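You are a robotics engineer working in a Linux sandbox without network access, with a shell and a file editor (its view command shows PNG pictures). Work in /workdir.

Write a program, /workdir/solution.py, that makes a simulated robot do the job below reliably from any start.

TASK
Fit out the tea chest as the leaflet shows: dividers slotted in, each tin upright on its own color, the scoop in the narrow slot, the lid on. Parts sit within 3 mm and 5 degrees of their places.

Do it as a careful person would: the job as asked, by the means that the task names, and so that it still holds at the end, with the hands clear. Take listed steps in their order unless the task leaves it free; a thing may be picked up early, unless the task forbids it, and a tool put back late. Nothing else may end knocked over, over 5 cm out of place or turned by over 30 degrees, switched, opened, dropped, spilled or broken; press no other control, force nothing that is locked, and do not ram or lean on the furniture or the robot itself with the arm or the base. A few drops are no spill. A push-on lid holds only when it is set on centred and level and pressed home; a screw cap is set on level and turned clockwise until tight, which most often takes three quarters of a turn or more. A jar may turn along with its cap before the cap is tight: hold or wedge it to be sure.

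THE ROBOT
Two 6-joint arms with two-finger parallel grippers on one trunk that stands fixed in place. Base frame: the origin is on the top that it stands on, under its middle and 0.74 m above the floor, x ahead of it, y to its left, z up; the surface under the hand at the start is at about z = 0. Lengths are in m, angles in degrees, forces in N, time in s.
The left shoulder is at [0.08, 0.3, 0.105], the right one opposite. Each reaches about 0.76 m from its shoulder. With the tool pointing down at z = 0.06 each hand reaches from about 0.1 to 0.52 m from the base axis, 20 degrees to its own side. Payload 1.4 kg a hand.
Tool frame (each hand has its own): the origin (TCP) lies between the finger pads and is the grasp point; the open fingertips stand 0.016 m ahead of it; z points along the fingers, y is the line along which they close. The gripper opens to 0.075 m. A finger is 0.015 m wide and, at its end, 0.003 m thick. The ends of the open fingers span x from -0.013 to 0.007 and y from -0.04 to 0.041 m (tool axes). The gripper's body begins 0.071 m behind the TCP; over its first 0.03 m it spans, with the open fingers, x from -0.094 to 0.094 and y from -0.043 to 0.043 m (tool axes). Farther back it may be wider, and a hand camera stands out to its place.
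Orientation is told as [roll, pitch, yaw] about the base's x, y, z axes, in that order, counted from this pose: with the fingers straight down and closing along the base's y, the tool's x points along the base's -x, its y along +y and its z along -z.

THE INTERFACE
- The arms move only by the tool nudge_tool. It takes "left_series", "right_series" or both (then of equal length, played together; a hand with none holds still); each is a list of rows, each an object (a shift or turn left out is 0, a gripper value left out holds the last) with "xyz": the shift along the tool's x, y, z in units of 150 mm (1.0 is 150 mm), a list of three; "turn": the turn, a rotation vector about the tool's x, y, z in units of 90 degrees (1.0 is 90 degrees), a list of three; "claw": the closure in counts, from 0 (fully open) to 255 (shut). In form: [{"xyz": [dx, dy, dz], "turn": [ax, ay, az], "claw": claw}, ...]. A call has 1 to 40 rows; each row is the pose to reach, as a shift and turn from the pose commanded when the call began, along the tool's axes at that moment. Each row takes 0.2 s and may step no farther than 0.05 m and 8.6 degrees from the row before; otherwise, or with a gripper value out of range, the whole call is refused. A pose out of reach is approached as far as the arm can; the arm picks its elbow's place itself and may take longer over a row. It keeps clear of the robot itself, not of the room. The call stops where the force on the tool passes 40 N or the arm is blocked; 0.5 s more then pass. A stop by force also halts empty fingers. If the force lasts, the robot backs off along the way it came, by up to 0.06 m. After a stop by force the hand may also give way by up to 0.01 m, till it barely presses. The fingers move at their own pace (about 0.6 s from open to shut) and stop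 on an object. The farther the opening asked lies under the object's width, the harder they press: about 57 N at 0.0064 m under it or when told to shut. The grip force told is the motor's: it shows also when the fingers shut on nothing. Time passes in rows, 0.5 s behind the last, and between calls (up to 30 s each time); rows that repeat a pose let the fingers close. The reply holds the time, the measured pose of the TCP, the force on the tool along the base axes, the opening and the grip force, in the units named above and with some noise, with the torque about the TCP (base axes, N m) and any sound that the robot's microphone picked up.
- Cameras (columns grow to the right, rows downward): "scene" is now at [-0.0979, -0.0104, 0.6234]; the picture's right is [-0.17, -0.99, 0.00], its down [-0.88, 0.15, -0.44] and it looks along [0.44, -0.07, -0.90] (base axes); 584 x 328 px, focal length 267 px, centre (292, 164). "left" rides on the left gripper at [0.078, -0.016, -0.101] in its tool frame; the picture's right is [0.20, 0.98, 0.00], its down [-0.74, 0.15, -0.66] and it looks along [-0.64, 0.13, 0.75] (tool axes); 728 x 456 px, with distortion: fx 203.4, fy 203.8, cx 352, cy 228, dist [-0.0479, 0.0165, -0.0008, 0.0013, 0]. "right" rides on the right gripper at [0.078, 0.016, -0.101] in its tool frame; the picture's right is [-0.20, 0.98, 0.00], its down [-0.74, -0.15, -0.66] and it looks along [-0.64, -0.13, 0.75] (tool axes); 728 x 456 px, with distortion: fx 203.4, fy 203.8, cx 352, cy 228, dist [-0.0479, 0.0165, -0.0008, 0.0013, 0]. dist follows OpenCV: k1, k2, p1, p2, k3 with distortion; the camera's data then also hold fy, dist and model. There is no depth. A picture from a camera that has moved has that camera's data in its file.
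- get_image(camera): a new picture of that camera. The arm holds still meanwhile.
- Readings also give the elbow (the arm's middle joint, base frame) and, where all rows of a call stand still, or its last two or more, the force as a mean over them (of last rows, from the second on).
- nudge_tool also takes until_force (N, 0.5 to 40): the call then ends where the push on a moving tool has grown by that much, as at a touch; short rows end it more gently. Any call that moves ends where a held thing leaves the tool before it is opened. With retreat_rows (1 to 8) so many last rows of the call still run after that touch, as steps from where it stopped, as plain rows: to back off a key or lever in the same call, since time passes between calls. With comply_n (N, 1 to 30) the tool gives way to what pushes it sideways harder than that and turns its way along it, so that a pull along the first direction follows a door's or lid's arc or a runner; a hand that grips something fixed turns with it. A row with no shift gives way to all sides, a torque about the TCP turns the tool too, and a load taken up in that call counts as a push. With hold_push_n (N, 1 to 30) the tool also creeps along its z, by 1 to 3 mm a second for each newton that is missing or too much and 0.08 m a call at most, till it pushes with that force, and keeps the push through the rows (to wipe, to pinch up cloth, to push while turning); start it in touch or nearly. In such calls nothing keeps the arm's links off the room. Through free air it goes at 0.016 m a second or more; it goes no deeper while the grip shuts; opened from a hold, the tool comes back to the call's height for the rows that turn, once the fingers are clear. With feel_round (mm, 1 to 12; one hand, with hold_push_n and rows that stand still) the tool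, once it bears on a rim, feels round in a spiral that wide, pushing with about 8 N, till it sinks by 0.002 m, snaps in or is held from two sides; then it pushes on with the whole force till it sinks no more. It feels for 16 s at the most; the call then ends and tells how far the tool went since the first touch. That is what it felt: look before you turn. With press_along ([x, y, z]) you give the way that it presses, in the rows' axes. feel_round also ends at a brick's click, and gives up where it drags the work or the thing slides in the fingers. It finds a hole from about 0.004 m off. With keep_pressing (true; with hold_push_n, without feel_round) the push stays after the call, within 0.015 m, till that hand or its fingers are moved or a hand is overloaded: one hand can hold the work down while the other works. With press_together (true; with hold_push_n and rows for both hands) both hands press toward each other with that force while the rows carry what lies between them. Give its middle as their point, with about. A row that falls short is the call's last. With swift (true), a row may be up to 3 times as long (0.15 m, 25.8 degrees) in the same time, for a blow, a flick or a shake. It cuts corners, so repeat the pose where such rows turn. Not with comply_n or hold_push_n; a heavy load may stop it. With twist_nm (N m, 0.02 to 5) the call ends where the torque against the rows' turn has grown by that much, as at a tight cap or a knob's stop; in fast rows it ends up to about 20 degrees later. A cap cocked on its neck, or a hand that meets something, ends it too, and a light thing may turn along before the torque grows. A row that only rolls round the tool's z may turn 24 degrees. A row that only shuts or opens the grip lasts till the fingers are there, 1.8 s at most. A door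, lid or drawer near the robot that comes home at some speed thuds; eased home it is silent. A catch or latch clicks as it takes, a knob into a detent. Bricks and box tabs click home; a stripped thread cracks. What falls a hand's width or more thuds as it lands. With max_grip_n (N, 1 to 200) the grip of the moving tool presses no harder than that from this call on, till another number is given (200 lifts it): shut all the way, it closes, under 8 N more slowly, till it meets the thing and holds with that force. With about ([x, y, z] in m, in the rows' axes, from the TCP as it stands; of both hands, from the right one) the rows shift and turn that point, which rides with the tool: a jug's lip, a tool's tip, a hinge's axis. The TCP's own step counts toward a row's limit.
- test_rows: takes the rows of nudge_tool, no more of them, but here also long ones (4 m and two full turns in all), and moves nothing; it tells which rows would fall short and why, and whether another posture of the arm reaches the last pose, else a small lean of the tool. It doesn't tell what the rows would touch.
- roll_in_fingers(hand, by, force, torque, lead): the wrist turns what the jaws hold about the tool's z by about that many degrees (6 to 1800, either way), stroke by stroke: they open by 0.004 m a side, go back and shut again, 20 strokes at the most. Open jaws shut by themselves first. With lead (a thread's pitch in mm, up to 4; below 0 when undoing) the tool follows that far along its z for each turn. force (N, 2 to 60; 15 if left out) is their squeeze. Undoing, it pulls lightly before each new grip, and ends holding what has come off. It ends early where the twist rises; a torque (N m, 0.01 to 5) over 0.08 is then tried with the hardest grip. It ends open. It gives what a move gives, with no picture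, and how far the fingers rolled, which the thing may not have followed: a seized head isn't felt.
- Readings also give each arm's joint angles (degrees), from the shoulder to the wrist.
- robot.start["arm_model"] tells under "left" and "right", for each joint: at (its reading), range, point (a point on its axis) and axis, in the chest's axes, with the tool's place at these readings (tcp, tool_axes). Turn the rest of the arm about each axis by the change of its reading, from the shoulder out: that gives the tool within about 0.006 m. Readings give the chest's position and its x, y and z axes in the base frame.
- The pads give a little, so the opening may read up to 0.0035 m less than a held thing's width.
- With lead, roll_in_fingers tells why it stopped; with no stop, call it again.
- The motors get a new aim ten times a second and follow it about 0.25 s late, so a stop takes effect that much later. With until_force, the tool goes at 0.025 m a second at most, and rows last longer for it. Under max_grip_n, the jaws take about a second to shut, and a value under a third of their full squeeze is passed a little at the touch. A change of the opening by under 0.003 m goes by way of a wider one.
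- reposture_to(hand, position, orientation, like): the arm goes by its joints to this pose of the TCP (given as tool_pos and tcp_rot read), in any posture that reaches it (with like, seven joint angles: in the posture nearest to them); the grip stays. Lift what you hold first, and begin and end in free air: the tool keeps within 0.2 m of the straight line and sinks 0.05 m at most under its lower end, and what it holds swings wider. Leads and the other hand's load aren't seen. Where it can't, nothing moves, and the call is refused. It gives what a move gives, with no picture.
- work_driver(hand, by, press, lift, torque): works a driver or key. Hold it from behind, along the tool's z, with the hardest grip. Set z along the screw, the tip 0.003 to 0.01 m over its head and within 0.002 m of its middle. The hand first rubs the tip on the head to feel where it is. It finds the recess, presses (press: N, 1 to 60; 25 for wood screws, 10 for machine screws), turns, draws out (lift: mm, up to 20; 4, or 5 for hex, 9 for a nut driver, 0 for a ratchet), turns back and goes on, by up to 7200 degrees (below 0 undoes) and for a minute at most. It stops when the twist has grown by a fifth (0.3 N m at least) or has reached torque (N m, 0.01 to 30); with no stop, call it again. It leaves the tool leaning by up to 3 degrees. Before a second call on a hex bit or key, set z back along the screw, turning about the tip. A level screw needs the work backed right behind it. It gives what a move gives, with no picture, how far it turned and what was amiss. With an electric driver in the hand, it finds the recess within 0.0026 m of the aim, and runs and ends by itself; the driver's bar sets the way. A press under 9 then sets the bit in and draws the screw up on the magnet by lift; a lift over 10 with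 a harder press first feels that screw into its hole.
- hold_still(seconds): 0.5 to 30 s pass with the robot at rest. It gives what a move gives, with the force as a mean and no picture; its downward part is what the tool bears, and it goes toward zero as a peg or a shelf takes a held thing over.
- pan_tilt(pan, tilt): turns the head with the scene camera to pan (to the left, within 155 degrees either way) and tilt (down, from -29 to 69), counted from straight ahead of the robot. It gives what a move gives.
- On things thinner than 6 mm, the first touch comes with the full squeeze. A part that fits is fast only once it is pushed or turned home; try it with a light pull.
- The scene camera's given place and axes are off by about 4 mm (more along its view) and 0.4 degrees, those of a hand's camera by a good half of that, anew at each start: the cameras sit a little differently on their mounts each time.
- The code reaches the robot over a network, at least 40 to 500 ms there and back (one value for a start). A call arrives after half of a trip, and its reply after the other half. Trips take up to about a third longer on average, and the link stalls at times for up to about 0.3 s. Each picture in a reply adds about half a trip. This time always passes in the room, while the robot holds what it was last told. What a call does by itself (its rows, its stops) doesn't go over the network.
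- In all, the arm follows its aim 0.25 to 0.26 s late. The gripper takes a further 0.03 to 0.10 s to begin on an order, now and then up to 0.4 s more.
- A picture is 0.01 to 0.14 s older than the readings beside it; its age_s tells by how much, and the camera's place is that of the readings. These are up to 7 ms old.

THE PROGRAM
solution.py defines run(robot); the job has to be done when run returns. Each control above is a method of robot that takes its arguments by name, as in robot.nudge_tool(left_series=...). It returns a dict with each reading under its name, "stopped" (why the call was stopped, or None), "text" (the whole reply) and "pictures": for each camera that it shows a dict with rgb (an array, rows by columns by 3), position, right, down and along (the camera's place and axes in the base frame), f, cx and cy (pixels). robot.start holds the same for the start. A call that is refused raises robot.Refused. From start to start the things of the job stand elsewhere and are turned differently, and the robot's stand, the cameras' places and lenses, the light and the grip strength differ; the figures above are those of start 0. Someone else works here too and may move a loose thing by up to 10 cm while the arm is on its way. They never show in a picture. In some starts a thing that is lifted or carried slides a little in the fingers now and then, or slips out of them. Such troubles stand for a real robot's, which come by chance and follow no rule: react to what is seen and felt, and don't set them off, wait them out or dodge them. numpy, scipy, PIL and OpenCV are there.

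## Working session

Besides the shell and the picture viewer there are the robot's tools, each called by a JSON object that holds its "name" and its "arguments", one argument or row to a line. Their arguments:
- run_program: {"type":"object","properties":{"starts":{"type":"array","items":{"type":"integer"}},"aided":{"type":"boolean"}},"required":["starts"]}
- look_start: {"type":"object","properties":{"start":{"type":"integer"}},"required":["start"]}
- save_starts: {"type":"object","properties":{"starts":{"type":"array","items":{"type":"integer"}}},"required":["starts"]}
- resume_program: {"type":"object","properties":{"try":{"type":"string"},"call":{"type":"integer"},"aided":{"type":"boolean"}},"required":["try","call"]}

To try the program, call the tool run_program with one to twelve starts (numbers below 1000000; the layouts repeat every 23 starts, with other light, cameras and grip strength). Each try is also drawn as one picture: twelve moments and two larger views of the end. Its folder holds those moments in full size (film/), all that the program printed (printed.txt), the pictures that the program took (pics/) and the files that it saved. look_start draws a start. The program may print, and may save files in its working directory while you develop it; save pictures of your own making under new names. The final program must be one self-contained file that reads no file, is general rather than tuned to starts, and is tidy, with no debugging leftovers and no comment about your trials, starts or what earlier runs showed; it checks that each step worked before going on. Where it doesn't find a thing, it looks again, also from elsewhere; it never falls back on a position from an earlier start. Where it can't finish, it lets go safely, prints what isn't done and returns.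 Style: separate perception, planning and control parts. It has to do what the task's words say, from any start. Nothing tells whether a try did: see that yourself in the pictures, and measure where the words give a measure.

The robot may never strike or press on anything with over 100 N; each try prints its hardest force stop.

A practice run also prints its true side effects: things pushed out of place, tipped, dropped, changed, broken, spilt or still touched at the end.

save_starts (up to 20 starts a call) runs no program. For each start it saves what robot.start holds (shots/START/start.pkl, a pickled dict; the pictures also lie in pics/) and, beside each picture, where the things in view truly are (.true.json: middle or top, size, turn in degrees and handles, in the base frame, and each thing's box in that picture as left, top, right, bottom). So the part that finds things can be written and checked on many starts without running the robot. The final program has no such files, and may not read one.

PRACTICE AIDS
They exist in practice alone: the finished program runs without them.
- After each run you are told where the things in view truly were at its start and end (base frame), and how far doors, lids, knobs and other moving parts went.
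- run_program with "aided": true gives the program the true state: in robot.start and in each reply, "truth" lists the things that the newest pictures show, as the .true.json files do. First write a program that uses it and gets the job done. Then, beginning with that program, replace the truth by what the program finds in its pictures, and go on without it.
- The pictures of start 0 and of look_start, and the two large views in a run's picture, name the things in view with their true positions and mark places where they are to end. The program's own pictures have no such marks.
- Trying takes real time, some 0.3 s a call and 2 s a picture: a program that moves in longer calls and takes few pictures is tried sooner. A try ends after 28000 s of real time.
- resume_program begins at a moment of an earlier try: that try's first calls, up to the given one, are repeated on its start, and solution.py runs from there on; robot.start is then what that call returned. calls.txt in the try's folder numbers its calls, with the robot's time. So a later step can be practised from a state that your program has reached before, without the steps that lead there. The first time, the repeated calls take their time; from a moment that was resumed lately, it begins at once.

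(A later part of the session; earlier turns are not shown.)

```bash
cd /workdir; cat src/3_planning.py
```

```text
# ======================================================================================
# Planning
# ======================================================================================

CLEAR_HEIGHT = 0.077      # over all loose things, wherever they stand
RELEASE = 0.004       # the fingers open by this much to let go in the chest
AWKWARD = 2.0      # the cost of a move from which a better one is sought

Leg = namedtuple("Leg", "side start end")
Grasp = namedtuple("Grasp", "cost tool")


class Linkage:
    """Kinematics of the left (side 1) or right (side -1) arm.  Its joints are the swing, the
    shoulder, the elbow, and the wrist's pitch, yaw and roll; arrays hold one posture a row."""

    UPPER, FORE, CRANK, LINK = 0.264, 0.25224, 13.76 * DEG, 0.074
    TIP = np.array([0.044, 0, 0.1664])
    LOW, HIGH = np.radians([[-135, -80, 28, -88, -88, -118], [135, 110, 165, 88, 88, 118]])

    def __init__(self, side):
        self.side = side
        self.base = np.array([0.06, 0.3 * side, 0.105])
        self.parked = self.aloft(128 * DEG * side)

    @staticmethod
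    def aloft(swing):
        """A posture in which the arm can swing over everything on the table."""
        return np.r_[swing, np.radians([24, 54, 72, 0, 0])]

    def skeleton(self, joints):
        """The places of shoulder, elbow, wrist and the hand's root."""
        swing, shoulder, elbow, pitch = joints.T[:4, :, None]
        out = np.cos(swing) * X + np.sin(swing) * Y
        places = [self.base + 0.02 * out]
        for length, angle in ((self.UPPER, shoulder), (self.FORE, shoulder + elbow - self.CRANK),
                              (self.LINK, shoulder + elbow + pitch)):
            places.append(places[-1] + length * (np.sin(angle) * out + np.cos(angle) * Z))
        return places

    def tools(self, joints):
        wrist = np.column_stack([joints[:, 1:4].sum(1), joints[:, 4:]])
        rotation = (Rotation.from_euler("z", joints[:, :1]) * Rotation.from_euler("YXZ", wrist)).as_matrix()
        tools = np.tile(np.eye(4), (len(joints), 1, 1))
        tools[:, :3, :3] = rotation
        tools[:, :3, 3] = self.skeleton(joints)[3] + rotation @ self.TIP
        return tools

    def postures(self, tools):
        root = tools[:, :3, 3] - tools[:, :3, :3] @ self.TIP - self.base
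        swing = np.arctan2(root[:, 1], root[:, 0])
        wrist = turn(-swing[:, None] * Z) @ tools[:, :3, :3]
        slope = np.arctan2(wrist[:, 0, 2], wrist[:, 2, 2]) % (2 * np.pi)
        out = np.hypot(root[:, 0], root[:, 1]) - 0.02 - self.LINK * np.sin(slope)
        up = root[:, 2] - self.LINK * np.cos(slope)
        bend = np.arccos(np.clip((out ** 2 + up ** 2 - self.UPPER ** 2 - self.FORE ** 2)
                                 / (2 * self.UPPER * self.FORE), -1, 1))
        shoulder = np.arctan2(out, up) - np.arctan2(self.FORE * np.sin(bend),
                                                    self.UPPER + self.FORE * np.cos(bend))
        elbow = bend + self.CRANK
        return np.column_stack([swing, shoulder, elbow, slope - shoulder - elbow,
                                -np.arcsin(np.clip(wrist[:, 1, 2], -1, 1)),
                                np.arctan2(wrist[:, 1, 0], wrist[:, 1, 1])])

    def tool(self, joints):
        return self.tools(joints[None])[0]

    def posture(self, tool):
        return self.postures(tool[None])[0]

    def bodies(self, joints, opening):
        """The corner points of convex bodies that enclose the arm."""
        places = [self.base - 0.06 * Z] + [place[0] for place in self.skeleton(joints[None])]
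        ball = np.vstack([circle(0.044, 0, 8), circle(0.03, 0.034, 6), circle(0.03, -0.034, 6)])
        hand = finger_pieces(opening) + [corners(solid) for solid in (HAND_BODY, HAND_MOTOR, HAND_CAMERA)]
        return ([np.vstack([a + ball, b + ball]) for a, b in zip(places, places[1:])]
                + [carry(self.tool(joints), points) for points in hand])

    def leeway(self, joints):
        """How far the joints stay from the ends of their ranges."""
        return np.minimum(joints - self.LOW, self.HIGH - joints).min(-1)

    def raised(self, joints, height):
        """The posture with the tool that much higher, pitched outward if it has to be."""
        tools = np.tile(shifted(self.tool(joints), height * Z), (20, 1, 1))
        axis = np.sin(joints[0]) * X - np.cos(joints[0]) * Y
        tools[:, :3, :3] = turn(np.arange(20)[:, None] * 3 * DEG * axis) @ tools[:, :3, :3]
        options = self.postures(tools)
        fine = self.leeway(options) > min(5 * DEG, self.leeway(joints) - DEG)
        return options[fine.argmax()] if fine.any() else joints - [0, height / 0.5, 0, 0, 0, 0]


def distance_to(obstacles, points):
    """How far points are from the nearest block (up to 0.1).  An obstacle is a pose with blocks."""
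    flat = points.reshape(-1, 3)
    result = np.full(len(flat), 0.1)
    for frame, blocks in obstacles:
        local = carry(inverse(frame), flat)
        near = np.flatnonzero(((local > (blocks[:, :3] - blocks[:, 3:6]).min(0) - 0.07)
                               & (local < (blocks[:, :3] + blocks[:, 3:6]).max(0) + 0.07)).all(1))
        excess = np.abs(local[near, None] - blocks[:, :3]) - blocks[:, 3:6]
        flank = excess[..., :2] + blocks[:, 6:]
        flank = np.linalg.norm(np.maximum(flank, 0), axis=-1) + np.minimum(flank.max(-1), 0) - blocks[:, 6]
        gap = np.hypot(np.maximum(flank, 0), np.maximum(excess[..., 2], 0))
        gap += np.minimum(np.maximum(flank, excess[..., 2]), 0)
        result[near] = np.minimum(result[near], gap.min(1))
    return result.reshape(points.shape[:-1])


def spread_over(tools, points):
    """Points of the tool frame at each of several tool poses."""
    return points @ tools[:, :3, :3].transpose(0, 2, 1) + tools[:, None, :3, 3]


def distance_to_line(start, end, points):
    """For each row, how near its points come to the line between its two ends."""
    way, points = (end - start)[:, None], points - start[:, None]
    shares = np.clip((points * way).sum(2) / (way * way).sum(2), 0, 1)
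    return np.linalg.norm(points - shares[..., None] * way, axis=2).min(1)


def clearances(linkage, joints, opening, obstacles, load=None):
    """For each posture, the free room round the fingers and round the rest of the arm.  A load
    (points in the tool frame) counts with the fingers."""
    tools, obstacles = linkage.tools(joints), obstacles + TRUNK
    shoulder, elbow, wrist, root = linkage.skeleton(joints)
    fingers, body = spread_over(tools, finger_points(opening)), spread_over(tools, HAND_POINTS)
    forearm = np.stack([*np.linspace(elbow, wrist, 9), root], 1)
    rooms = [distance_to(obstacles, body).min(1), body[..., 2].min(1) - 0.02,
             distance_to(obstacles, forearm).min(1) - ARM_RADIUS,
             distance_to_line(shoulder, elbow, np.hstack([fingers, body])) - ARM_RADIUS - OWN_MARGIN]
    if load is not None:
        fingers = np.hstack([fingers, spread_over(tools, load)])
    return distance_to(obstacles, fingers).min(1), np.min(rooms, 0)


def grasp_options(linkage, frame, turns, grips, opening, rise, obstacles):
    """For each grip, the cheapest way to hold a part at a pose and to come and go from above.
    The part looks the same after each of the turns.  A way that can't be taken costs infinity."""
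    tools = np.array([frame @ upright(yaw=yaw) for yaw in turns])[:, None] @ grips
    low = tools.reshape(-1, 4, 4)
    high = low.copy()
    high[:, 2, 3] += rise
    joints = linkage.postures(np.vstack([low, high])).reshape(2, -1, 6)
    leeway = linkage.leeway(joints).min(0)
    cost = np.full(len(low), np.inf)
    fine = np.flatnonzero(leeway > 2.5 * DEG)
    if len(fine):
        fingers, body = (room.reshape(2, -1).min(0) for room in
                         clearances(linkage, joints[:, fine].reshape(-1, 6), opening, obstacles))
        cost[fine] = np.where((fingers < 0.0005) | (body < 0.003), np.inf,
                              4 * ramp(leeway[fine], 11 * DEG, 2.5 * DEG) ** 2
                              + 4 * ramp(fingers, 0.01, 0) ** 2 + 5 * ramp(body, 0.03, 0) ** 2
                              + 0.1 * joints[0, fine, 5] ** 2 + 0.5 * joints[0, fine, 4] ** 2
                              + ramp(joints[0, fine, 2], 60 * DEG, 30 * DEG))
    cost = cost.reshape(len(turns), len(grips))
    return [Grasp(cost[best, i], tools[best, i]) for i, best in enumerate(cost.argmin(0))]


class Planner:
    """Chooses arms, grips and paths among the things of a workplace."""

    def __init__(self, workplace, linkages, is_bare):
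        self.workplace, self.linkages, self.is_bare = workplace, linkages, is_bare

    def is_hemmed_in(self, part):
        return part in self.workplace.chest.contents and isinstance(part, (Tin, Scoop))

    def opening(self, part):
        """How wide the fingers come to a part where it now stands."""
        return part.width + RELEASE if self.is_hemmed_in(part) else part.opening

    def table_options(self, side, part, frame, grips, turns=None):
        """The ways to take a part from, or set it down at, a place."""
        return grasp_options(self.linkages[side], frame, turns or part.turns, grips,
                             part.width if self.is_hemmed_in(part) else part.opening,
                             part.rise, self.workplace.obstacles(part))

    def seat_options(self, side, part, grips):
        """The ways to set a part into its place in the chest.  A hand that leans far has a poor view."""
        options = grasp_options(self.linkages[side], self.workplace.chest.pose @ part.seat, part.turns, grips,
                                part.width, part.depth + 0.012, self.workplace.obstacles(part))
        return [Grasp(cost + 6 * ramp(-np.arcsin(tool[2, 0]), 16 * DEG, 36 * DEG), tool) for cost, tool in options]

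    def free_spots(self, part):
        """Places between the arms where a part can be set down, the roomiest first."""
        obstacles, spots = self.workplace.obstacles(part) + TRUNK, []
        for x, y, _ in grid(np.arange(0.12, 0.47, 0.04), np.arange(-0.42, 0.2, 0.04), [0]):
            for yaw in [0] if isinstance(part, Tin) else np.radians(range(0, 360 // len(part.turns), 30)):
                outline = part.outline(upright(x, y, 0, yaw))
                room = distance_to(obstacles, outline).min()
                if room > 0.02 and self.is_bare(outline * [1, 1, 0]):
                    spots.append((min(room, 0.05) - 0.03 * np.hypot(x - 0.28, y), upright(x, y, 0, yaw)))
        spots = [spot for _, spot in sorted(spots, key=lambda entry: -entry[0])]
        return spots[::max(1, len(spots) // 60)]

    @staticmethod
    def best_leg(costs, starts, ends):
        """The least cost of a move between two sets of options, with its arm and both tool poses."""
        cost, side, i = min((starts[side][i].cost + ends[side][i].cost + costs[i], side, i)
                            for side in starts for i in range(len(costs)))
        return cost, side, starts[side][i].tool, ends[side][i].tool

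    def next_leg(self, part, holder=None, held=None):
        """The next move of a part, which the arm on one side may already hold: to the chest (its
        end is then None), or first to a tool pose over the table, to be taken anew from there."""
        if holder is None:
            grips, costs = part.grips, part.grip_costs
            starts = {side: self.table_options(side, part, part.pose, grips) for side in self.linkages}
        else:
            grips, costs, starts = inverse(held)[None], [0], {holder: [Grasp(0, None)]}
        least, side, start, _ = self.best_leg(costs, starts, {side: self.seat_options(side, part, grips)
                                                              for side in starts})
        leg = Leg(side, start, None)
        ends = {side: self.seat_options(side, part, part.grips) for side in self.linkages}
        floor = min(option.cost for options in ends.values() for option in options) + part.relay_cost
        if least > floor + (AWKWARD if holder is None else 2 * AWKWARD):
            for spot in self.free_spots(part):
                first, side, start, end = self.best_leg(costs, starts, {
                    side: self.table_options(side, part, spot, grips) for side in starts})
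                if first + floor < least:
                    here = {side: self.table_options(side, part, spot, part.grips) for side in self.linkages}
                    cost = first + self.best_leg(part.grip_costs, here, ends)[0] + part.relay_cost
                    if cost < least:
                        least, leg = cost, Leg(side, start, end)
                    if least < floor + AWKWARD:
                        break
        print("  plan", part.name, leg.side, "relay" if leg.end is not None else "", round(least, 2))  #DBG
        if not np.isfinite(least):
            raise Setback(f"no arm can bring the {part.name} to its place")
        return leg

    def resting_place(self, side, part, held):
        """A tool pose at which a held part can be left on the table."""
        best = min((self.table_options(side, part, spot, inverse(held)[None])[0] for spot in self.free_spots(part)),
                   key=lambda option: option.cost, default=Grasp(np.inf, None))
        if not np.isfinite(best.cost):
            raise Setback(f"there is no room to set the {part.name} down")
        return best.tool

    def is_clear(self, side, joints, opening, load=None, skip=None):
        linkage = self.linkages[side]
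        room = clearances(linkage, joints[None], opening, self.workplace.obstacles(skip), load)
        return linkage.leeway(joints) > 2 * DEG and np.min(room) > 0.012

    def detours(self, linkage, start, goal):
        """Chains of postures from start to goal, each with its cost: ever higher and more arched,
        with the swing keeping pace with the other joints, leading them or trailing them."""
        for height, arch in ((0, 0), (0.025, 0), (0.05, 0), (0.05, 8), (0.08, 0), (0.08, 10),
                             (0.12, 10), (0.12, 22), (0.16, 30)):
            a, b = (linkage.raised(end, height) if height else end for end in (start, goal))
            for swings in ((0.25, 0.75), (0.9, 1.0), (0.0, 0.1))[:3 if height > 0.03 else 1]:
                between = a + np.column_stack([swings, np.outer([0.25, 0.75], np.ones(5))]) * (b - a)
                between[:, 1] -= arch * DEG
                yield 0.01 * height + 0.0001 * arch, [start, a, *between, b, goal]

    def path(self, side, start, goal, opening, load=None, skip=None):
        """Postures that lead from start to goal, no higher than it takes to stay clear."""
        linkage, obstacles = self.linkages[side], self.workplace.obstacles(skip)
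        if linkage.leeway(goal) < -2 * DEG:
            raise Setback("a place is out of the arm's reach")
        low = np.vstack([finger_points(opening)[:16], HAND_POINTS, np.zeros((0, 3)) if load is None else load])
        options = []
        tried = []  #DBG
        for cost, chain in self.detours(linkage, start, goal):
            joints = paced(linkage, chain, 0.012)
            tools = linkage.tools(joints)
            room = np.minimum(*clearances(linkage, joints, opening, obstacles, load))
            heights = spread_over(tools, low)[..., 2].min(1)
            wanted_room, wanted_height = 0.022, CLEAR_HEIGHT
            for end in (0, -1):
                way = tools[:, :3, 3] - tools[end, :3, 3]
                wanted_room = np.minimum(wanted_room, room[end] - 0.002 + 0.3 * np.linalg.norm(way, axis=1))
                wanted_height = np.minimum(wanted_height, heights[end] - 0.008 + 2 * np.hypot(*way.T[:2]))
            lack = max(0, (wanted_room - room).max(), 0.2 * (wanted_height - heights).max())
            lack += linkage.leeway(joints).min() < 0 or joints[:, 1].min() < min(-35 * DEG, start[1], goal[1])
            options.append((lack + cost, joints))
            tried.append(round(lack * 1000))  #DBG
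            if not lack:
                break
        print("  path merit", tried, np.degrees(start).round(), np.degrees(goal).round()) if lack else None  #DBG
        return min(options, key=lambda option: option[0])[1]


def paced(linkage, postures, stride):
    """Postures along a chain of postures, a stride apart or less, that start and end gently."""
    postures = np.asarray(postures)
    marks = np.linspace(0, len(postures) - 1, max(80, 4 * len(postures)))
    dense = np.column_stack([np.interp(marks, np.arange(len(postures)), joint) for joint in postures.T])
    travel = np.linalg.norm(np.diff(linkage.tools(dense)[:, :3, 3], axis=0), axis=1) / stride
    change = np.diff(dense, axis=0)
    turning = np.abs(np.column_stack([change[:, 0], change[:, 1:4].sum(1), change[:, 4:]])).sum(1) / (8 * DEG)
    effort = np.r_[0, np.cumsum(np.max([travel, turning, np.abs(change).max(1) / (8 * DEG)], 0) + 1e-9)]
    steps = np.r_[0, 0.5, np.ones(max(0, int(np.ceil(effort[-1] - 1)))), 0.5]
    shares = np.cumsum(steps) / steps.sum()
    return np.column_stack([np.interp(shares * effort[-1], effort, joint) for joint in dense.T])
```

```bash
cd /workdir; cat src/4_control.py
```

```text
# ======================================================================================
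# Control
# ======================================================================================


class Setback(Exception):
    """A step didn't go as it should."""


class Lost(Setback):
    """A thing isn't where it was thought to be."""

    def __init__(self, thing):
        super().__init__(f"the {thing.name} isn't where it was")
        self.thing = thing


class BadGrip(Setback):
    """The part in the hand had better be taken anew."""


class Arm:
    """Moves one arm.  Its aim runs ahead of its readings by a lag, which friction causes."""

    FRICTION = np.radians([0.1, 0.25, 0.2, 0.33, 0.42, 0.46])
    SLACK = np.radians([0.9, 1.2, 1.0, 1.6, 1.6, 2.2])
    STIFFNESS = np.array([80, 80, 80, 12, 10, 10])
    OPEN = 0.075

    def __init__(self, robot, side):
        self.robot, self.side, self.name = robot, side, "left" if side > 0 else "right"
        self.calibration = Calibration(side)
        self.nominal, self.linkage = self.calibration.nominal, self.calibration.linkage
        self.lag, self.heading = np.zeros(6), np.ones(6)
        self.part = self.held = None      # what it holds, and that part's pose in the tool frame
        self.survey = None      # readings, and the chest's pose in the tool frame at them
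        self.note(robot.start)
        self.aim, self.aim_known = self.reading, False

    @property
    def joints(self):
        return self.reading + self.calibration.offsets

    @property
    def intended(self):
        """The pose that the present aim stands for."""
        return self.linkage.tool(self.aim + self.calibration.offsets - self.lag)

    @property
    def tool(self):
        return self.linkage.tool(self.joints)

    @property
    def surveyed_chest(self):
        """Near the posture of the survey, this is exact with respect to the hand."""
        reading, in_tool = self.survey
        return self.linkage.tool(reading + self.calibration.offsets) @ in_tool

    @property
    def load(self):
        """Points on what it holds, in the tool frame."""
        return None if self.part is None else self.part.outline(self.held)

    @property
    def is_empty(self):
        return self.part is None or self.width < self.part.width - 0.004

    def note(self, reply):
        rotation = Rotation.from_euler("xyz", reply[self.name + "_tcp_rot"], degrees=True).as_matrix()
        self.reading = self.nominal.posture(pose(rotation @ TOOL_DOWN, reply[self.name + "_tool_pos"]))
        self.width = reply[self.name + "_width"]

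    def regain_aim(self):
        """Gives the arm an aim in absolute terms, from which its later steps count."""
        joints = self.nominal.raised(self.reading, 0.01)
        tool = self.nominal.tool(joints)
        angles = Rotation.from_matrix(tool[:3, :3] @ TOOL_DOWN).as_euler("xyz", degrees=True)
        try:
            self.note(self.robot.reposture_to(hand=self.name, position=tool[:3, 3].tolist(),
                                              orientation=angles.tolist()))
            self.aim = joints
        except self.robot.Refused:
            self.aim = self.reading
        self.aim_known = True

    def send(self, aims, opening=None, **options):
        """Runs through aims for the joints, one a row."""
        for first in range(0, len(aims), 40):
            chunk = np.clip(aims[first:first + 40], self.linkage.LOW + DEG, self.linkage.HIGH - DEG)
            steps = inverse(self.nominal.tool(self.aim)) @ self.nominal.tools(chunk)
            rows = [{"xyz": (step[:3, 3] / 0.15).tolist(), "turn": (turn_of(step) / (90 * DEG)).tolist()}
                    for step in steps]
            if opening is not None:
                rows[0]["claw"] = int(np.clip(round(255 * (1 - opening / self.OPEN)), 0, 255))
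            try:
                reply = self.robot.nudge_tool(**{self.name + "_series": rows}, **options)
            except self.robot.Refused as refusal:
                raise Setback(f"a move of the {self.name} arm was refused: {refusal}") from refusal
            self.note(reply)
            self.aim = chunk[-1]
            if reply["stopped"] or "out of reach" in reply["text"]:
                self.aim, self.aim_known = self.reading, "is now the measured" in reply["text"]
                self.lag = np.zeros(6)
                if "until_force" not in options or not reply["stopped"]:
                    raise Setback(f"the {self.name} arm was stopped: {reply['stopped'] or 'out of reach'}")
                print("   touch:", reply["stopped"])  #DBG
                break
        if self.part is not None and self.is_empty:
            raise Setback(f"the {self.part.name} slipped out")

    def aim_for(self, joints):
        return joints - self.calibration.offsets + self.lag

    def set_fingers(self, opening):
        self.send([self.aim] * 2, opening)

    def head(self, heading):
        """Shifts the lag of the joints that turn back, to help them over their friction."""
        self.lag = self.lag + (heading - self.heading) * self.FRICTION
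        self.heading = heading

    def follow(self, path, opening=None):
        """Goes along postures in free air, and closes in on the last."""
        self.lag = self.heading * self.FRICTION
        self.close_in(self.linkage.tool(path[-1]), path[1:-1], opening, 0.75)

    def close_in(self, goal, lead=(), opening=None, learning=0.4):
        """Comes down to a pose with each joint from the same side as before, so that friction
        and play leave the same error each time, and that error is allowed for."""
        joints = self.linkage.posture(goal)
        rise = self.linkage.raised(joints, 0.008) - joints
        self.head(np.where([0, 1, 1, 1, 0, 0] * rise > 0, -1, 1))
        aim, back = self.aim_for(joints), -self.heading * np.maximum(np.abs(rise), self.SLACK)
        rows = paced(self.linkage, [self.aim, *[self.aim_for(row) + back for row in lead], aim + back],
                     0.03 if self.part else 0.042)[1:]
        self.send([*rows, *[aim + share * back for share in (1, 0.5, 0.2, 0, 0, 0)]], opening)
        self.lag = self.lag + learning * (self.aim - self.reading - self.lag)

    def glide(self, *goals, stride=0.008, **options):
        """Goes straight from pose to pose."""
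        aims = []
        for start, goal in zip((self.intended, *goals), goals):
            line = np.array([blend(start, goal, share) for share in np.linspace(0, 1, 9)])
            joints = paced(self.linkage, self.linkage.postures(line), stride)
            for before, after in zip(joints, joints[1:]):
                self.head(np.where(np.abs(after - before) > 0.04 * DEG, np.sign(after - before), self.heading))
                aims.append(self.aim_for(after))
        self.send(aims + aims[-1:], **options)

    def weave(self, goals, pushes, point):
        """Runs through poses that go to and fro, which frees the joints of their lag.  At each, a
        point of the tool also pushes with a force on whatever holds it back."""
        self.lag, self.heading = np.zeros(6), np.zeros(6)
        aims = []
        for joints, push in zip(self.linkage.postures(np.array(goals)), pushes):
            places = spread_over(self.linkage.tools(joints + 1e-4 * np.eye(7, 6)), point[None])[:, 0]
            aims.append(self.aim_for(joints) + (places[:6] - places[6]) @ push / 1e-4 / self.STIFFNESS)
        self.send(aims)

    def rise(self, height):
        """Goes straight up, as far as the wrist lets it."""
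        self.glide(self.linkage.tool(self.linkage.raised(self.joints, height)))


class Fitting:
    """Steers the part in a hand into its seat, by that hand's camera.  Heights count from the seat."""

    HOVER = 0.0012

    def __init__(self, arm, eyes, chest, seat):
        self.arm, self.eyes, self.chest, self.seat, self.part = arm, eyes, chest, seat, arm.part
        self.seen = chest.pose
        outline = self.part.outline(upright())
        self.foot = outline[outline[:, 2] < 0.001]

    def check_grip(self):
        view = self.eyes.hand_view(self.arm)
        if not self.eyes.locate_held(self.arm, view):
            raise BadGrip(f"the {self.part.name} can't be seen in the fingers")
        return view

    def look(self):
        self.seen = self.eyes.locate(self.arm, self.check_grip(), self.chest)

    def glance(self):
        """Looks while the part is in the chest.  What is hidden then is taken to be as it was."""
        view = self.eyes.hand_view(self.arm)
        self.eyes.locate_held(self.arm, view)
        try:
            self.seen = self.eyes.locate(self.arm, view, self.chest, (0, 0.01))
        except Lost:
            self.seen = self.chest.pose
            print("   blind")  #DBG

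    def report(self, tag, height):  #DBG
        e = inverse(self.seen @ shifted(self.seat, height * Z)) @ self.arm.tool @ self.arm.held  #DBG
        print("  ", tag, (e[:3, 3] * 1000).round(2), np.degrees(turn_of(e)).round(2), "top", round((self.errors()[:, 2].max() - height) * 1000, 1), "chest", (self.chest.pose[:2, 3] * 1000).round(1), round(yaw_of(self.chest.pose) / DEG, 1))  #DBG

    def goal(self, height):
        return self.seen @ shifted(self.seat, height * Z) @ inverse(self.arm.held)

    def offset(self):
        """The part's pose, counted from its seat."""
        return inverse(self.seen @ self.seat) @ self.arm.tool @ self.arm.held

    def errors(self):
        """How far the points of the part's foot are from their places, along the part's axes."""
        return carry(self.offset(), self.foot) - self.foot

    def has_sunk(self, height):
        self.glance()
        self.report("sink %.0f" % (height * 1000), height)  #DBG
        return self.errors()[:, 2].max() < height + 0.004

    def line_up(self, goal):
        """Comes to a pose over the mouth; goal gives that pose by what was seen last."""
        for _ in range(5):
            self.arm.close_in(goal())
            self.look()
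            self.report("line", self.part.depth + 0.006)  #DBG
            if stray(carry(self.arm.held, self.foot), self.arm.tool, goal()) < self.part.play:
                break

    def enter(self):
        self.line_up(lambda: self.goal(self.part.depth + 0.006))
        return self.sink(self.part.depth - 0.008, 0.002)

    def sink(self, height, stride=0.004):
        self.arm.glide(self.goal(height), stride=stride, until_force=20)
        return self.has_sunk(height)

    def go_down(self):
        """Lowers the part to just above the floor, and shifts it to the middle of its seat.  It is let
        go there, as a last move down would take it off the middle again."""
        if not self.sink(self.HOVER):
            return False
        for _ in range(8):
            error = self.offset()[:3, 3] - self.HOVER * Z
            if np.linalg.norm(error[:2]) < 0.0012 and error[2] < 0.0012:
                break
            self.arm.glide(shifted(self.arm.intended, -0.7 * (self.seen @ self.seat)[:3, :3] @ error), stride=0.002)
            self.glance()
            self.report("centre", self.HOVER)  #DBG
        return True

    def lift_out(self):
        """Levels the part where it is, so that it can't jam, and draws it out."""
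        self.arm.glide(self.goal(self.errors()[:, 2].max()), self.goal(self.part.depth + 0.016), stride=0.004)
        self.look()

    def insert(self):
        self.arm.close_in(self.goal(self.part.depth + 0.022))
        self.look()
        for _ in range(5):
            if self.enter() and self.go_down():
                return
            self.lift_out()
        raise BadGrip(f"the {self.part.name} doesn't go in")


class DividerFitting(Fitting):
    """The joints stick and slip by more than the play of a groove, so the grooves have to guide.
    The end under the camera dips into the chest and feels along the wall for its groove.  While it
    stays pressed in there, the other end comes down and wags till it drops into its own."""

    DIP, BACK, PUSH = 0.0065, 0.007, 1.35

    def slanted(self, near, far, along=0.0, across=0.0, wag=0.0):
        """The tool's pose with the divider's ends at two heights over the rim."""
        half = self.part.half_length
        slant = pose(turn(np.arcsin((far - near) / (2 * half)) * Y), [half + along, across, self.part.depth + near])
        return (self.seen @ self.seat @ upright(yaw=wag / half) @ slant @ upright(-half)
                @ inverse(self.arm.held))

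    def feel(self, stages, cycles, rows):
        """Weaves through stages: a share of the time, the first three arguments of slanted, the
        amplitudes of the other two, and the push toward the near end."""
        shares = np.linspace(0, 1, rows + 1)[1:]
        steps = np.column_stack([np.interp(shares, np.array(stages)[:, 0], column)
                                 for column in np.array(stages).T[1:]])
        steps[:, 3:5] *= np.sin(2 * np.pi * cycles * shares)[:, None]
        self.arm.weave([self.slanted(*step[:5]) for step in steps], steps[:, 5:] * (self.seen @ self.seat)[:3, 0],
                       carry(self.arm.held, self.part.half_length * X))

    def enter(self):
        dip, back, push = self.DIP, self.BACK, self.PUSH
        self.line_up(lambda: self.slanted(0.006, 0.024, -back))
        self.feel([(0.0, 0.006, 0.024, -back, 0, 0, 0), (0.15, -dip, 0.012, -back, 0, 0, 0),
                   (0.35, -dip, 0.012, 0, 0.002, 0, 0.3 * push), (0.8, -dip, 0.012, 0, 0.009, 0, push),
                   (0.95, -dip, 0.012, 0, 0, 0, push)], 4, 40)
        self.glance()
        near = carry(self.offset(), self.part.half_length * X) - self.part.half_length * X
        print("   near end", (near * 1000).round(1), np.degrees(turn_of(self.offset())).round(1))  #DBG
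        if near[0] < -0.0028 or near[2] > self.part.depth - 0.003:
            return False
        self.feel([(0.0, -dip, 0.012, 0, 0, 0, push), (0.15, -dip, 0.002, 0, 0, 0.001, push),
                   (0.75, -dip, -0.004, 0, 0, 0.0026, push), (0.95, -0.008, -0.008, 0, 0, 0, 0)], 4, 40)
        return self.has_sunk(self.part.depth - 0.008)

    def go_down(self):
        if not (self.sink(0.012) and self.sink(0.002)):
            return False
        self.arm.glide(shifted(self.arm.intended, -(self.offset()[2, 3] + 0.001) * Z), stride=0.002)
        return True


class LidFitting(Fitting):
    """The lid hides the chest from the hand's camera, so it is set on by touch: one corner dips
    outside the chest's lip and is drawn against it, and then the lid is laid flat."""

    CORNER = np.array([1, 1, 0]) / np.sqrt(2)

    def look(self):
        self.check_grip()
        self.seen = self.arm.surveyed_chest

    def dipped(self, height, outward, tilt):
        dip = pose(turn(tilt * DEG * np.cross(Z, self.CORNER)), self.seat[:3, 3] + height * Z + outward * self.CORNER)
        return self.seen @ dip @ pose(self.seat[:3, :3]) @ inverse(self.arm.held)

    def insert(self):
        self.arm.close_in(self.goal(self.part.depth + 0.012))
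        self.look()
        for _ in range(2):
            self.arm.close_in(self.dipped(0.02, 0.005, 3.3))
        self.look()
        self.report("hover", 0.02)  #DBG
        if self.offset()[2, 3] > 0.026:
            raise BadGrip("the lid doesn't go over the tins")
        for stage in ((0.0095, 0.005, 3.3), (0.0095, -0.005, 3.3), (0.002, -0.005, 0), (-0.003, -0.002, 0)):
            self.arm.glide(self.dipped(*stage), stride=0.002)
            self.report("stage", 0)  #DBG
```

```bash
cd /workdir; cat src/5_job.py; cat dev/debug.py
```

```text
# ======================================================================================
# The job
# ======================================================================================

CARRY_HEIGHT = 0.085      # of a part's foot, when it comes over the chest
FITTINGS = {Divider: DividerFitting, Tin: Fitting, Scoop: Fitting, Lid: LidFitting}
LOOKOUTS = np.radians([[swing, shoulder, 80 - shoulder, 85, 0, 0]
                       for shoulder in (-10, 22) for swing in (70, 25, -20, -62)])


class Job:
    def __init__(self, robot):
        self.workplace = Workplace()
        self.chest = self.workplace.chest
        self.arms = {side: Arm(robot, side) for side in (1, -1)}
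        self.eyes = Eyes(robot, self.arms, self.workplace)
        self.planner = Planner(self.workplace, {side: arm.linkage for side, arm in self.arms.items()},
                               self.eyes.is_bare)

    # ---- getting about

    def travel(self, arm, joints, opening=None):
        self.park(self.arms[-arm.side])
        self.go(arm, joints, opening)

    def go(self, arm, joints, opening=None):
        if not arm.aim_known:
            arm.regain_aim()
        linkage, start, end = arm.linkage, arm.joints, joints
        lead, tail = [], []
        if start[0] * arm.side > 100 * DEG:
            start = linkage.aloft(end[0])
            lead = paced(linkage, [arm.joints, start], 0.012)
        if end[0] * arm.side > 100 * DEG:
            end = linkage.aloft(start[0])
            tail = paced(linkage, [end, joints], 0.012)
        path = self.planner.path(arm.side, start, end, max(arm.width, opening or 0), arm.load, arm.part)
        arm.follow([*lead, *path, *tail], opening)

    def park(self, arm):
        if np.abs(arm.joints - arm.linkage.parked).max() > 8 * DEG:
            self.go(arm, arm.linkage.parked)

    # ---- finding things

    def views(self):
        """Sets of pictures of the table: first the scene camera's, then one after another from the hands."""
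        for arm in self.arms.values():
            self.park(arm)
        yield [self.eyes.scene_view(pan) for pan in (0, 25, -25)]
        for postures in (LOOKOUTS[:4], LOOKOUTS[4:]):
            for arm in self.arms.values():
                for joints in postures * [arm.side, 1, 1, 1, 1, 1]:
                    if arm.part is None and self.planner.is_clear(arm.side, joints, arm.width):
                        self.travel(arm, joints)
                        view = self.eyes.hand_view(arm)
                        self.eyes.block_robot(view, arm)
                        yield [view]

    def find(self, things):
        """Looks for things from place after place, till it is sure of them all."""
        best = {thing: (0.7 * thing.sure, None) for thing in things}
        for number, views in enumerate(self.views()):
            if self.eyes.overview is None:
                self.eyes.find_leaflets(views[0])
            for thing in things:
                if thing.pose is None:
                    best[thing] = max(best[thing], *(self.eyes.best_sighting(view, thing) for view in views),
                                      key=lambda sighting: sighting[0])
                    if best[thing][0] > thing.sure:
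                        thing.move_to(best[thing][1])
            if number == 0:
                self.eyes.keep_overview(views[0])
            print("  find", views[0].name, {t.name[:3]: round(best[t][0], 2) for t in things if t.pose is None or not number})  #DBG
            if all(thing.pose is not None for thing in things):
                break
        for thing in things:
            thing.move_to(best[thing][1])
        if self.chest in things and self.chest.pose is not None:
            for arm in self.arms.values():
                arm.calibration.expect_chest(self.chest.pose, 0.012)

    def require(self, thing):
        if thing.pose is None:
            self.find([thing])
        if thing.pose is None:
            raise Setback(f"the {thing.name} can't be found")

    # ---- handling

    def look_at(self, arm, part):
        return self.eyes.locate_part(arm, self.eyes.hand_view(arm), part)

    def approach(self, arm, part, tool):
        """Comes over a part with open fingers, and measures it and its neighbours."""
        self.travel(arm, arm.linkage.posture(shifted(tool, part.rise * Z)), self.planner.opening(part))
        view = self.eyes.hand_view(arm)
        self.eyes.locate_part(arm, view, part)
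        self.eyes.check_neighbours(view, self.workplace.holder(part))

    def pick(self, arm, part, grip):
        opening = self.planner.opening(part)
        for _ in range(3):
            arm.close_in(shifted(part.pose @ grip, 0.025 * Z))
            self.look_at(arm, part)
            if stray(finger_points(opening)[:16], arm.tool, part.pose @ grip) < 0.15 * (opening - part.width) + 0.0005:
                break
        arm.glide(part.pose @ grip)
        arm.set_fingers(0)
        if not part.width - 0.004 < arm.width < part.width + 0.003:
            raise Setback(f"the fingers missed the {part.name}")
        try:
            seen = self.look_at(arm, part)[0]
            arm.held = inverse(arm.tool) @ seen
        except Lost:
            arm.held = inverse(grip)
        arm.part = part
        d = arm.held @ grip  #DBG
        print("  width", arm.width, "held vs plan", (d[:3, 3] * 1000).round(1), np.degrees(turn_of(d)).round(1), np.degrees(arm.joints).round())  #DBG
        contents = self.workplace.holder(part).contents
        try:
            arm.glide(shifted(arm.tool, part.rise * Z))
        finally:
            if not arm.is_empty:      # else it has sunk back to where it stood
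                contents.pop(part, None)
                part.offset = upright()

    def let_go(self, arm, opening, rise):
        arm.part = None
        arm.set_fingers(opening)
        arm.glide(shifted(arm.tool, rise * Z))

    def set_down(self, arm, part, tool):
        spot = stood_up(tool @ arm.held, 0)
        self.travel(arm, arm.linkage.posture(shifted(tool, part.rise * Z)))
        self.eyes.locate_held(arm, self.eyes.hand_view(arm))
        arm.close_in(shifted(spot @ inverse(arm.held), 0.02 * Z))
        arm.glide(shifted(spot @ inverse(arm.held), -0.003 * Z), stride=0.005, until_force=20)
        part.pose, part.measured, part.relay_cost = spot, spot, 2 * part.relay_cost
        self.let_go(arm, part.opening, part.rise)

    def viewpoint(self, arm, tool):
        """A posture near a pose over the chest, from which the camera sees the tins past the lid."""
        options = []
        for offset in np.vstack([circle(radius, 0, 12) for radius in (0.11, 0.14, 0.18)]):
            joints = arm.linkage.raised(arm.linkage.posture(shifted(tool, offset)), 0)
            if self.planner.is_clear(arm.side, joints, arm.width, arm.load, arm.part):
                share = self.eyes.in_sight(arm, arm.linkage.tool(joints), self.chest)
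                options.append((min(share, 0.6) - 2 * np.linalg.norm(offset), joints))
        print("  viewpoints", sorted(round(o[0], 2) for o in options)[-3:], len(options))  #DBG
        if not options:
            raise BadGrip("there is no room to look at the chest")
        return max(options, key=lambda option: option[0])[1]

    def check_chest(self, arm, above):
        """Looks past the lid whether the chest still stands where the empty hand measured it."""
        tops = self.chest.landmarks.edges[:, :3]
        if arm.survey is None or stray(tops, arm.surveyed_chest, self.chest.pose) > 0.014:
            raise BadGrip("the chest has to be measured anew")
        self.travel(arm, self.viewpoint(arm, arm.linkage.tool(above)))
        fit = self.eyes.by_landmarks(self.eyes.hand_view(arm), self.chest, self.chest.pose)
        print("  check", round(fit.support, 2), fit.points, round(stray(tops, fit.pose, self.chest.pose), 4))  #DBG
        if fit.support < 0.55 or stray(tops, fit.pose, self.chest.pose) > 0.02:
            raise BadGrip("the chest has moved")

    def seat(self, arm, part):
        """Sets a part into the chest, unless the chest turns out to have moved too far for that."""
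        tool = self.planner.seat_options(arm.side, part, inverse(arm.held)[None])[0].tool
        seat, joints = inverse(self.chest.pose) @ tool @ arm.held, arm.linkage.posture(tool)
        above = arm.linkage.raised(joints, CARRY_HEIGHT - seat[2, 3])
        print("  seat", np.degrees(joints).round())  #DBG
        if isinstance(part, Lid):
            self.check_chest(arm, above)
        self.travel(arm, above)
        fitting = FITTINGS[type(part)](arm, self.eyes, self.chest, seat)
        fitting.look()
        distance, angle = gap_between(fitting.goal(0), tool)
        if distance > 0.02 or angle > 10 * DEG:
            return False
        fitting.insert()
        self.chest.contents[part] = seat
        self.chest.move_to(self.chest.pose)
        self.let_go(arm, self.planner.opening(part), 0.05)
        if isinstance(part, Lid):
            self.go(arm, arm.survey[0] + arm.calibration.offsets)
        view = self.eyes.hand_view(arm)
        seen, chest = self.eyes.locate_part(arm, view, part)
        for other in self.chest.contents if not isinstance(part, Lid) else ():  #DBG
            self.eyes.locate_within(view, other, self.chest, chest) if isinstance(other, Tin) and other is not part else None  #DBG
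        arm.survey = None
        return self.sits_well(part)

    def sits_well(self, part):
        print("  PLACED", (part.offset[:3, 3] * 1000).round(2), np.degrees(turn_of(part.offset)).round(2)) if part in self.chest.contents else None  #DBG
        return part in self.chest.contents and part.is_home()

    def survey(self, arm, lid, grip):
        """Lets the empty hand measure the chest from where it will set the lid on."""
        cost, tool = self.planner.seat_options(arm.side, lid, grip[None])[0]
        self.arms[-arm.side].survey = arm.survey = None
        if np.isfinite(cost):
            self.travel(arm, arm.linkage.raised(arm.linkage.posture(tool), lid.rise), lid.opening)
            seen = self.eyes.locate(arm, self.eyes.hand_view(arm), self.chest)
            arm.survey = arm.reading, inverse(arm.tool) @ seen

    def fetch(self, part):
        """Takes a part, unless it has moved too far for the plan.  Tells whether it turns out to
        sit in its place already."""
        self.require(self.workplace.holder(part))
        leg = self.planner.next_leg(part)
        arm, before, grip = self.arms[leg.side], part.pose, inverse(part.pose) @ leg.start
        if isinstance(part, Lid) and part not in self.chest.contents:
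            self.survey(arm, part, grip)
        self.approach(arm, part, leg.start)
        if self.sits_well(part):
            return True
        distance, angle = gap_between(before, part.pose)
        cost = self.planner.table_options(arm.side, part, part.pose, grip[None], (0,))[0].cost
        if distance < 0.025 and angle < 15 * DEG and np.isfinite(cost):
            self.pick(arm, part, grip)
        return False

    def advance(self, part):
        """Takes the next step with a part, and tells whether it then sits in its place."""
        self.require(self.chest)
        arm = next((arm for arm in self.arms.values() if arm.part is part), None)
        if arm is None:
            return self.fetch(part)
        leg = self.planner.next_leg(part, arm.side, arm.held)
        if leg.end is None:
            return self.seat(arm, part)
        self.set_down(arm, part, leg.end)
        return False

    # ---- setbacks

    def forget(self, thing):
        """Gives up a thing's place.  For a part in the chest or the rest, theirs is doubted first."""
        holder = self.workplace.holder(thing)
        thing.refuted.append(thing.pose)
        if len(thing.refuted) < 3:
            holder.move_to(None)
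        else:
            holder.contents.pop(thing, None)
            thing.move_to(None)

    def recover(self, unload):
        """Brings the hands up to a safe height, and if asked sets down what they hold."""
        for arm in self.arms.values():
            if arm.part is not None and arm.is_empty:
                part, arm.part = arm.part, None
                if self.workplace.holder(part) is part:
                    part.pose = part.measured = stood_up(arm.tool @ arm.held, 0)
            if arm.tool[2, 3] < 0.12:
                if arm.part is None:
                    arm.set_fingers(min(arm.width + RELEASE, arm.OPEN))
                arm.rise(0.125 - arm.tool[2, 3])
            if unload and arm.part is not None:
                self.set_down(arm, arm.part, self.planner.resting_place(arm.side, arm.part, arm.held))

    def fit_in(self, part):
        setback = None
        for _ in range(20):
            try:
                if setback is not None:
                    self.recover(isinstance(setback, BadGrip))
                setback = None
                if self.advance(part):
                    return
            except Setback as error:
                setback = error
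                print("  SETBACK", error)  #DBG
                if isinstance(error, Lost):
                    self.forget(error.thing)
        raise setback or Setback(f"the {part.name} doesn't sit in its place")

    def withdraw(self):
        """Sets down whatever the hands hold, and takes them clear of the table."""
        for _ in range(3):
            try:
                self.recover(True)
                for arm in self.arms.values():
                    self.park(arm)
                return
            except Setback as error:
                print(f"While withdrawing, {error}.")

    def run(self):
        workplace = self.workplace
        to_do = list(workplace.parts)
        try:
            self.find([self.chest, workplace.lid, workplace.rest, *workplace.tins, workplace.scoop])
            while to_do:
                print("==", to_do[0].name)  #DBG
                self.fit_in(to_do[0])
                to_do.pop(0)
        except Setback as error:
            print(f"Stopped, as {error}. Not in place: {', '.join(part.name for part in to_do)}.")
        self.withdraw()


def run(robot):
    Job(robot).run()
"""dev wrapper: runs the src program with logging and overlays"""
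import lib, time, traceback, os, pickle
from lib import *
from harness import Spy
def go(robot, main=None):
    out0=sys.stdout; sys.stdout=open("trace.txt","w",buffering=1)
    spy=Spy(robot); os.makedirs('ov',exist_ok=True); t0=time.time()
    pic0=Eyes.picture
    def picture(self,camera):
        p=self.robot.get_image(camera=camera)['pictures'][camera]; v=View(p); v.pic=p; v.cam=camera; v.name=f'{spy._n:03d}'; v.items=[]; return v
    Eyes.picture=picture
    last={}
    hv0=Eyes.hand_view
    def hand_view(self,arm):
        v=hv0(self,arm); rs=[o.robot for o in (self,*self.arms.values())]
        for o in (self,*self.arms.values()): o.robot=None
        ov,self.overview=self.overview,None
        pickle.dump((self,arm.side,{k:x for k,x in v.pic.items() if k!='rgb'}),open(f'ov/{v.name}.pkl','wb'))
        self.overview=ov
        for o in (self,*self.arms.values()): o.robot=spy
        return v
    Eyes.hand_view=hand_view
    def flush():
        v=last.pop('v',None)
        if v is not None and v.items:
            cv2.imwrite(f'ov/{v.name}.jpg',overlay(v,v.items,2,blocked=v.blocked),[1,88])
    def add(v,shape,T):
        if last.get('v') is not v: flush()
        last['v']=v; v.items.append((shape,T))
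    m0=Eyes.measure
    def measure(self,view,thing,reach):
        f=m0(self,view,thing,reach); add(view,thing.shape,f.pose@np.eye(4)); view.items[-1]=(thing.shape,inverse(view.pose)@f.pose)
        d=inverse(thing.pose)@f.pose
        print(f'    [{view.name}] {thing.name} r{reach} sup {f.support:.2f} n {f.points} d',(d[:3,3]*1000).round(1),np.degrees(turn_of(d)).round(1)); return f
    Eyes.measure=measure
    w0=Eyes.locate_within
    def locate_within(self,view,*a):
        if last.get('v') is not view: flush()
        last['v']=view; return w0(self,view,*a)
    Eyes.locate_within=locate_within
    h0=Eyes.locate_held
    def locate_held(self,arm,view,*a,**k):
        try: return h0(self,arm,view,*a,**k)
        finally: add(view,arm.part.shape,inverse(view.pose)@arm.tool@arm.held)
    Eyes.locate_held=locate_held
    ov0=overlay
    def flush():
        v=last.pop('v',None)
        if v is not None and v.items:
            cv2.imwrite(f'ov/{v.name}.jpg',ov0(v,[(s,v.pose@T) for s,T in v.items],2),[1,88])
    try: (main or lib.run)(spy)
    except Exception: traceback.print_exc(file=sys.stdout)
    flush(); print("real time",round(time.time()-t0)); sys.stdout=out0

def resumed(robot,run,n):
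    """the job as it was when hand picture n was taken"""
    eyes,arm,v=replay(run,n)
    job=Job.__new__(Job); job.eyes=eyes; job.workplace=eyes.workplace; job.chest=eyes.workplace.chest; job.arms=eyes.arms
    for o in (eyes,*eyes.arms.values()): o.robot=robot
    job.planner=Planner(job.workplace,{s:a.linkage for s,a in eyes.arms.items()},lambda p: eyes.overview is None or eyes.is_bare(p))
    robot.start={'pictures':{arm.name:v.pic for arm in eyes.arms.values()}}
    return job,arm
```

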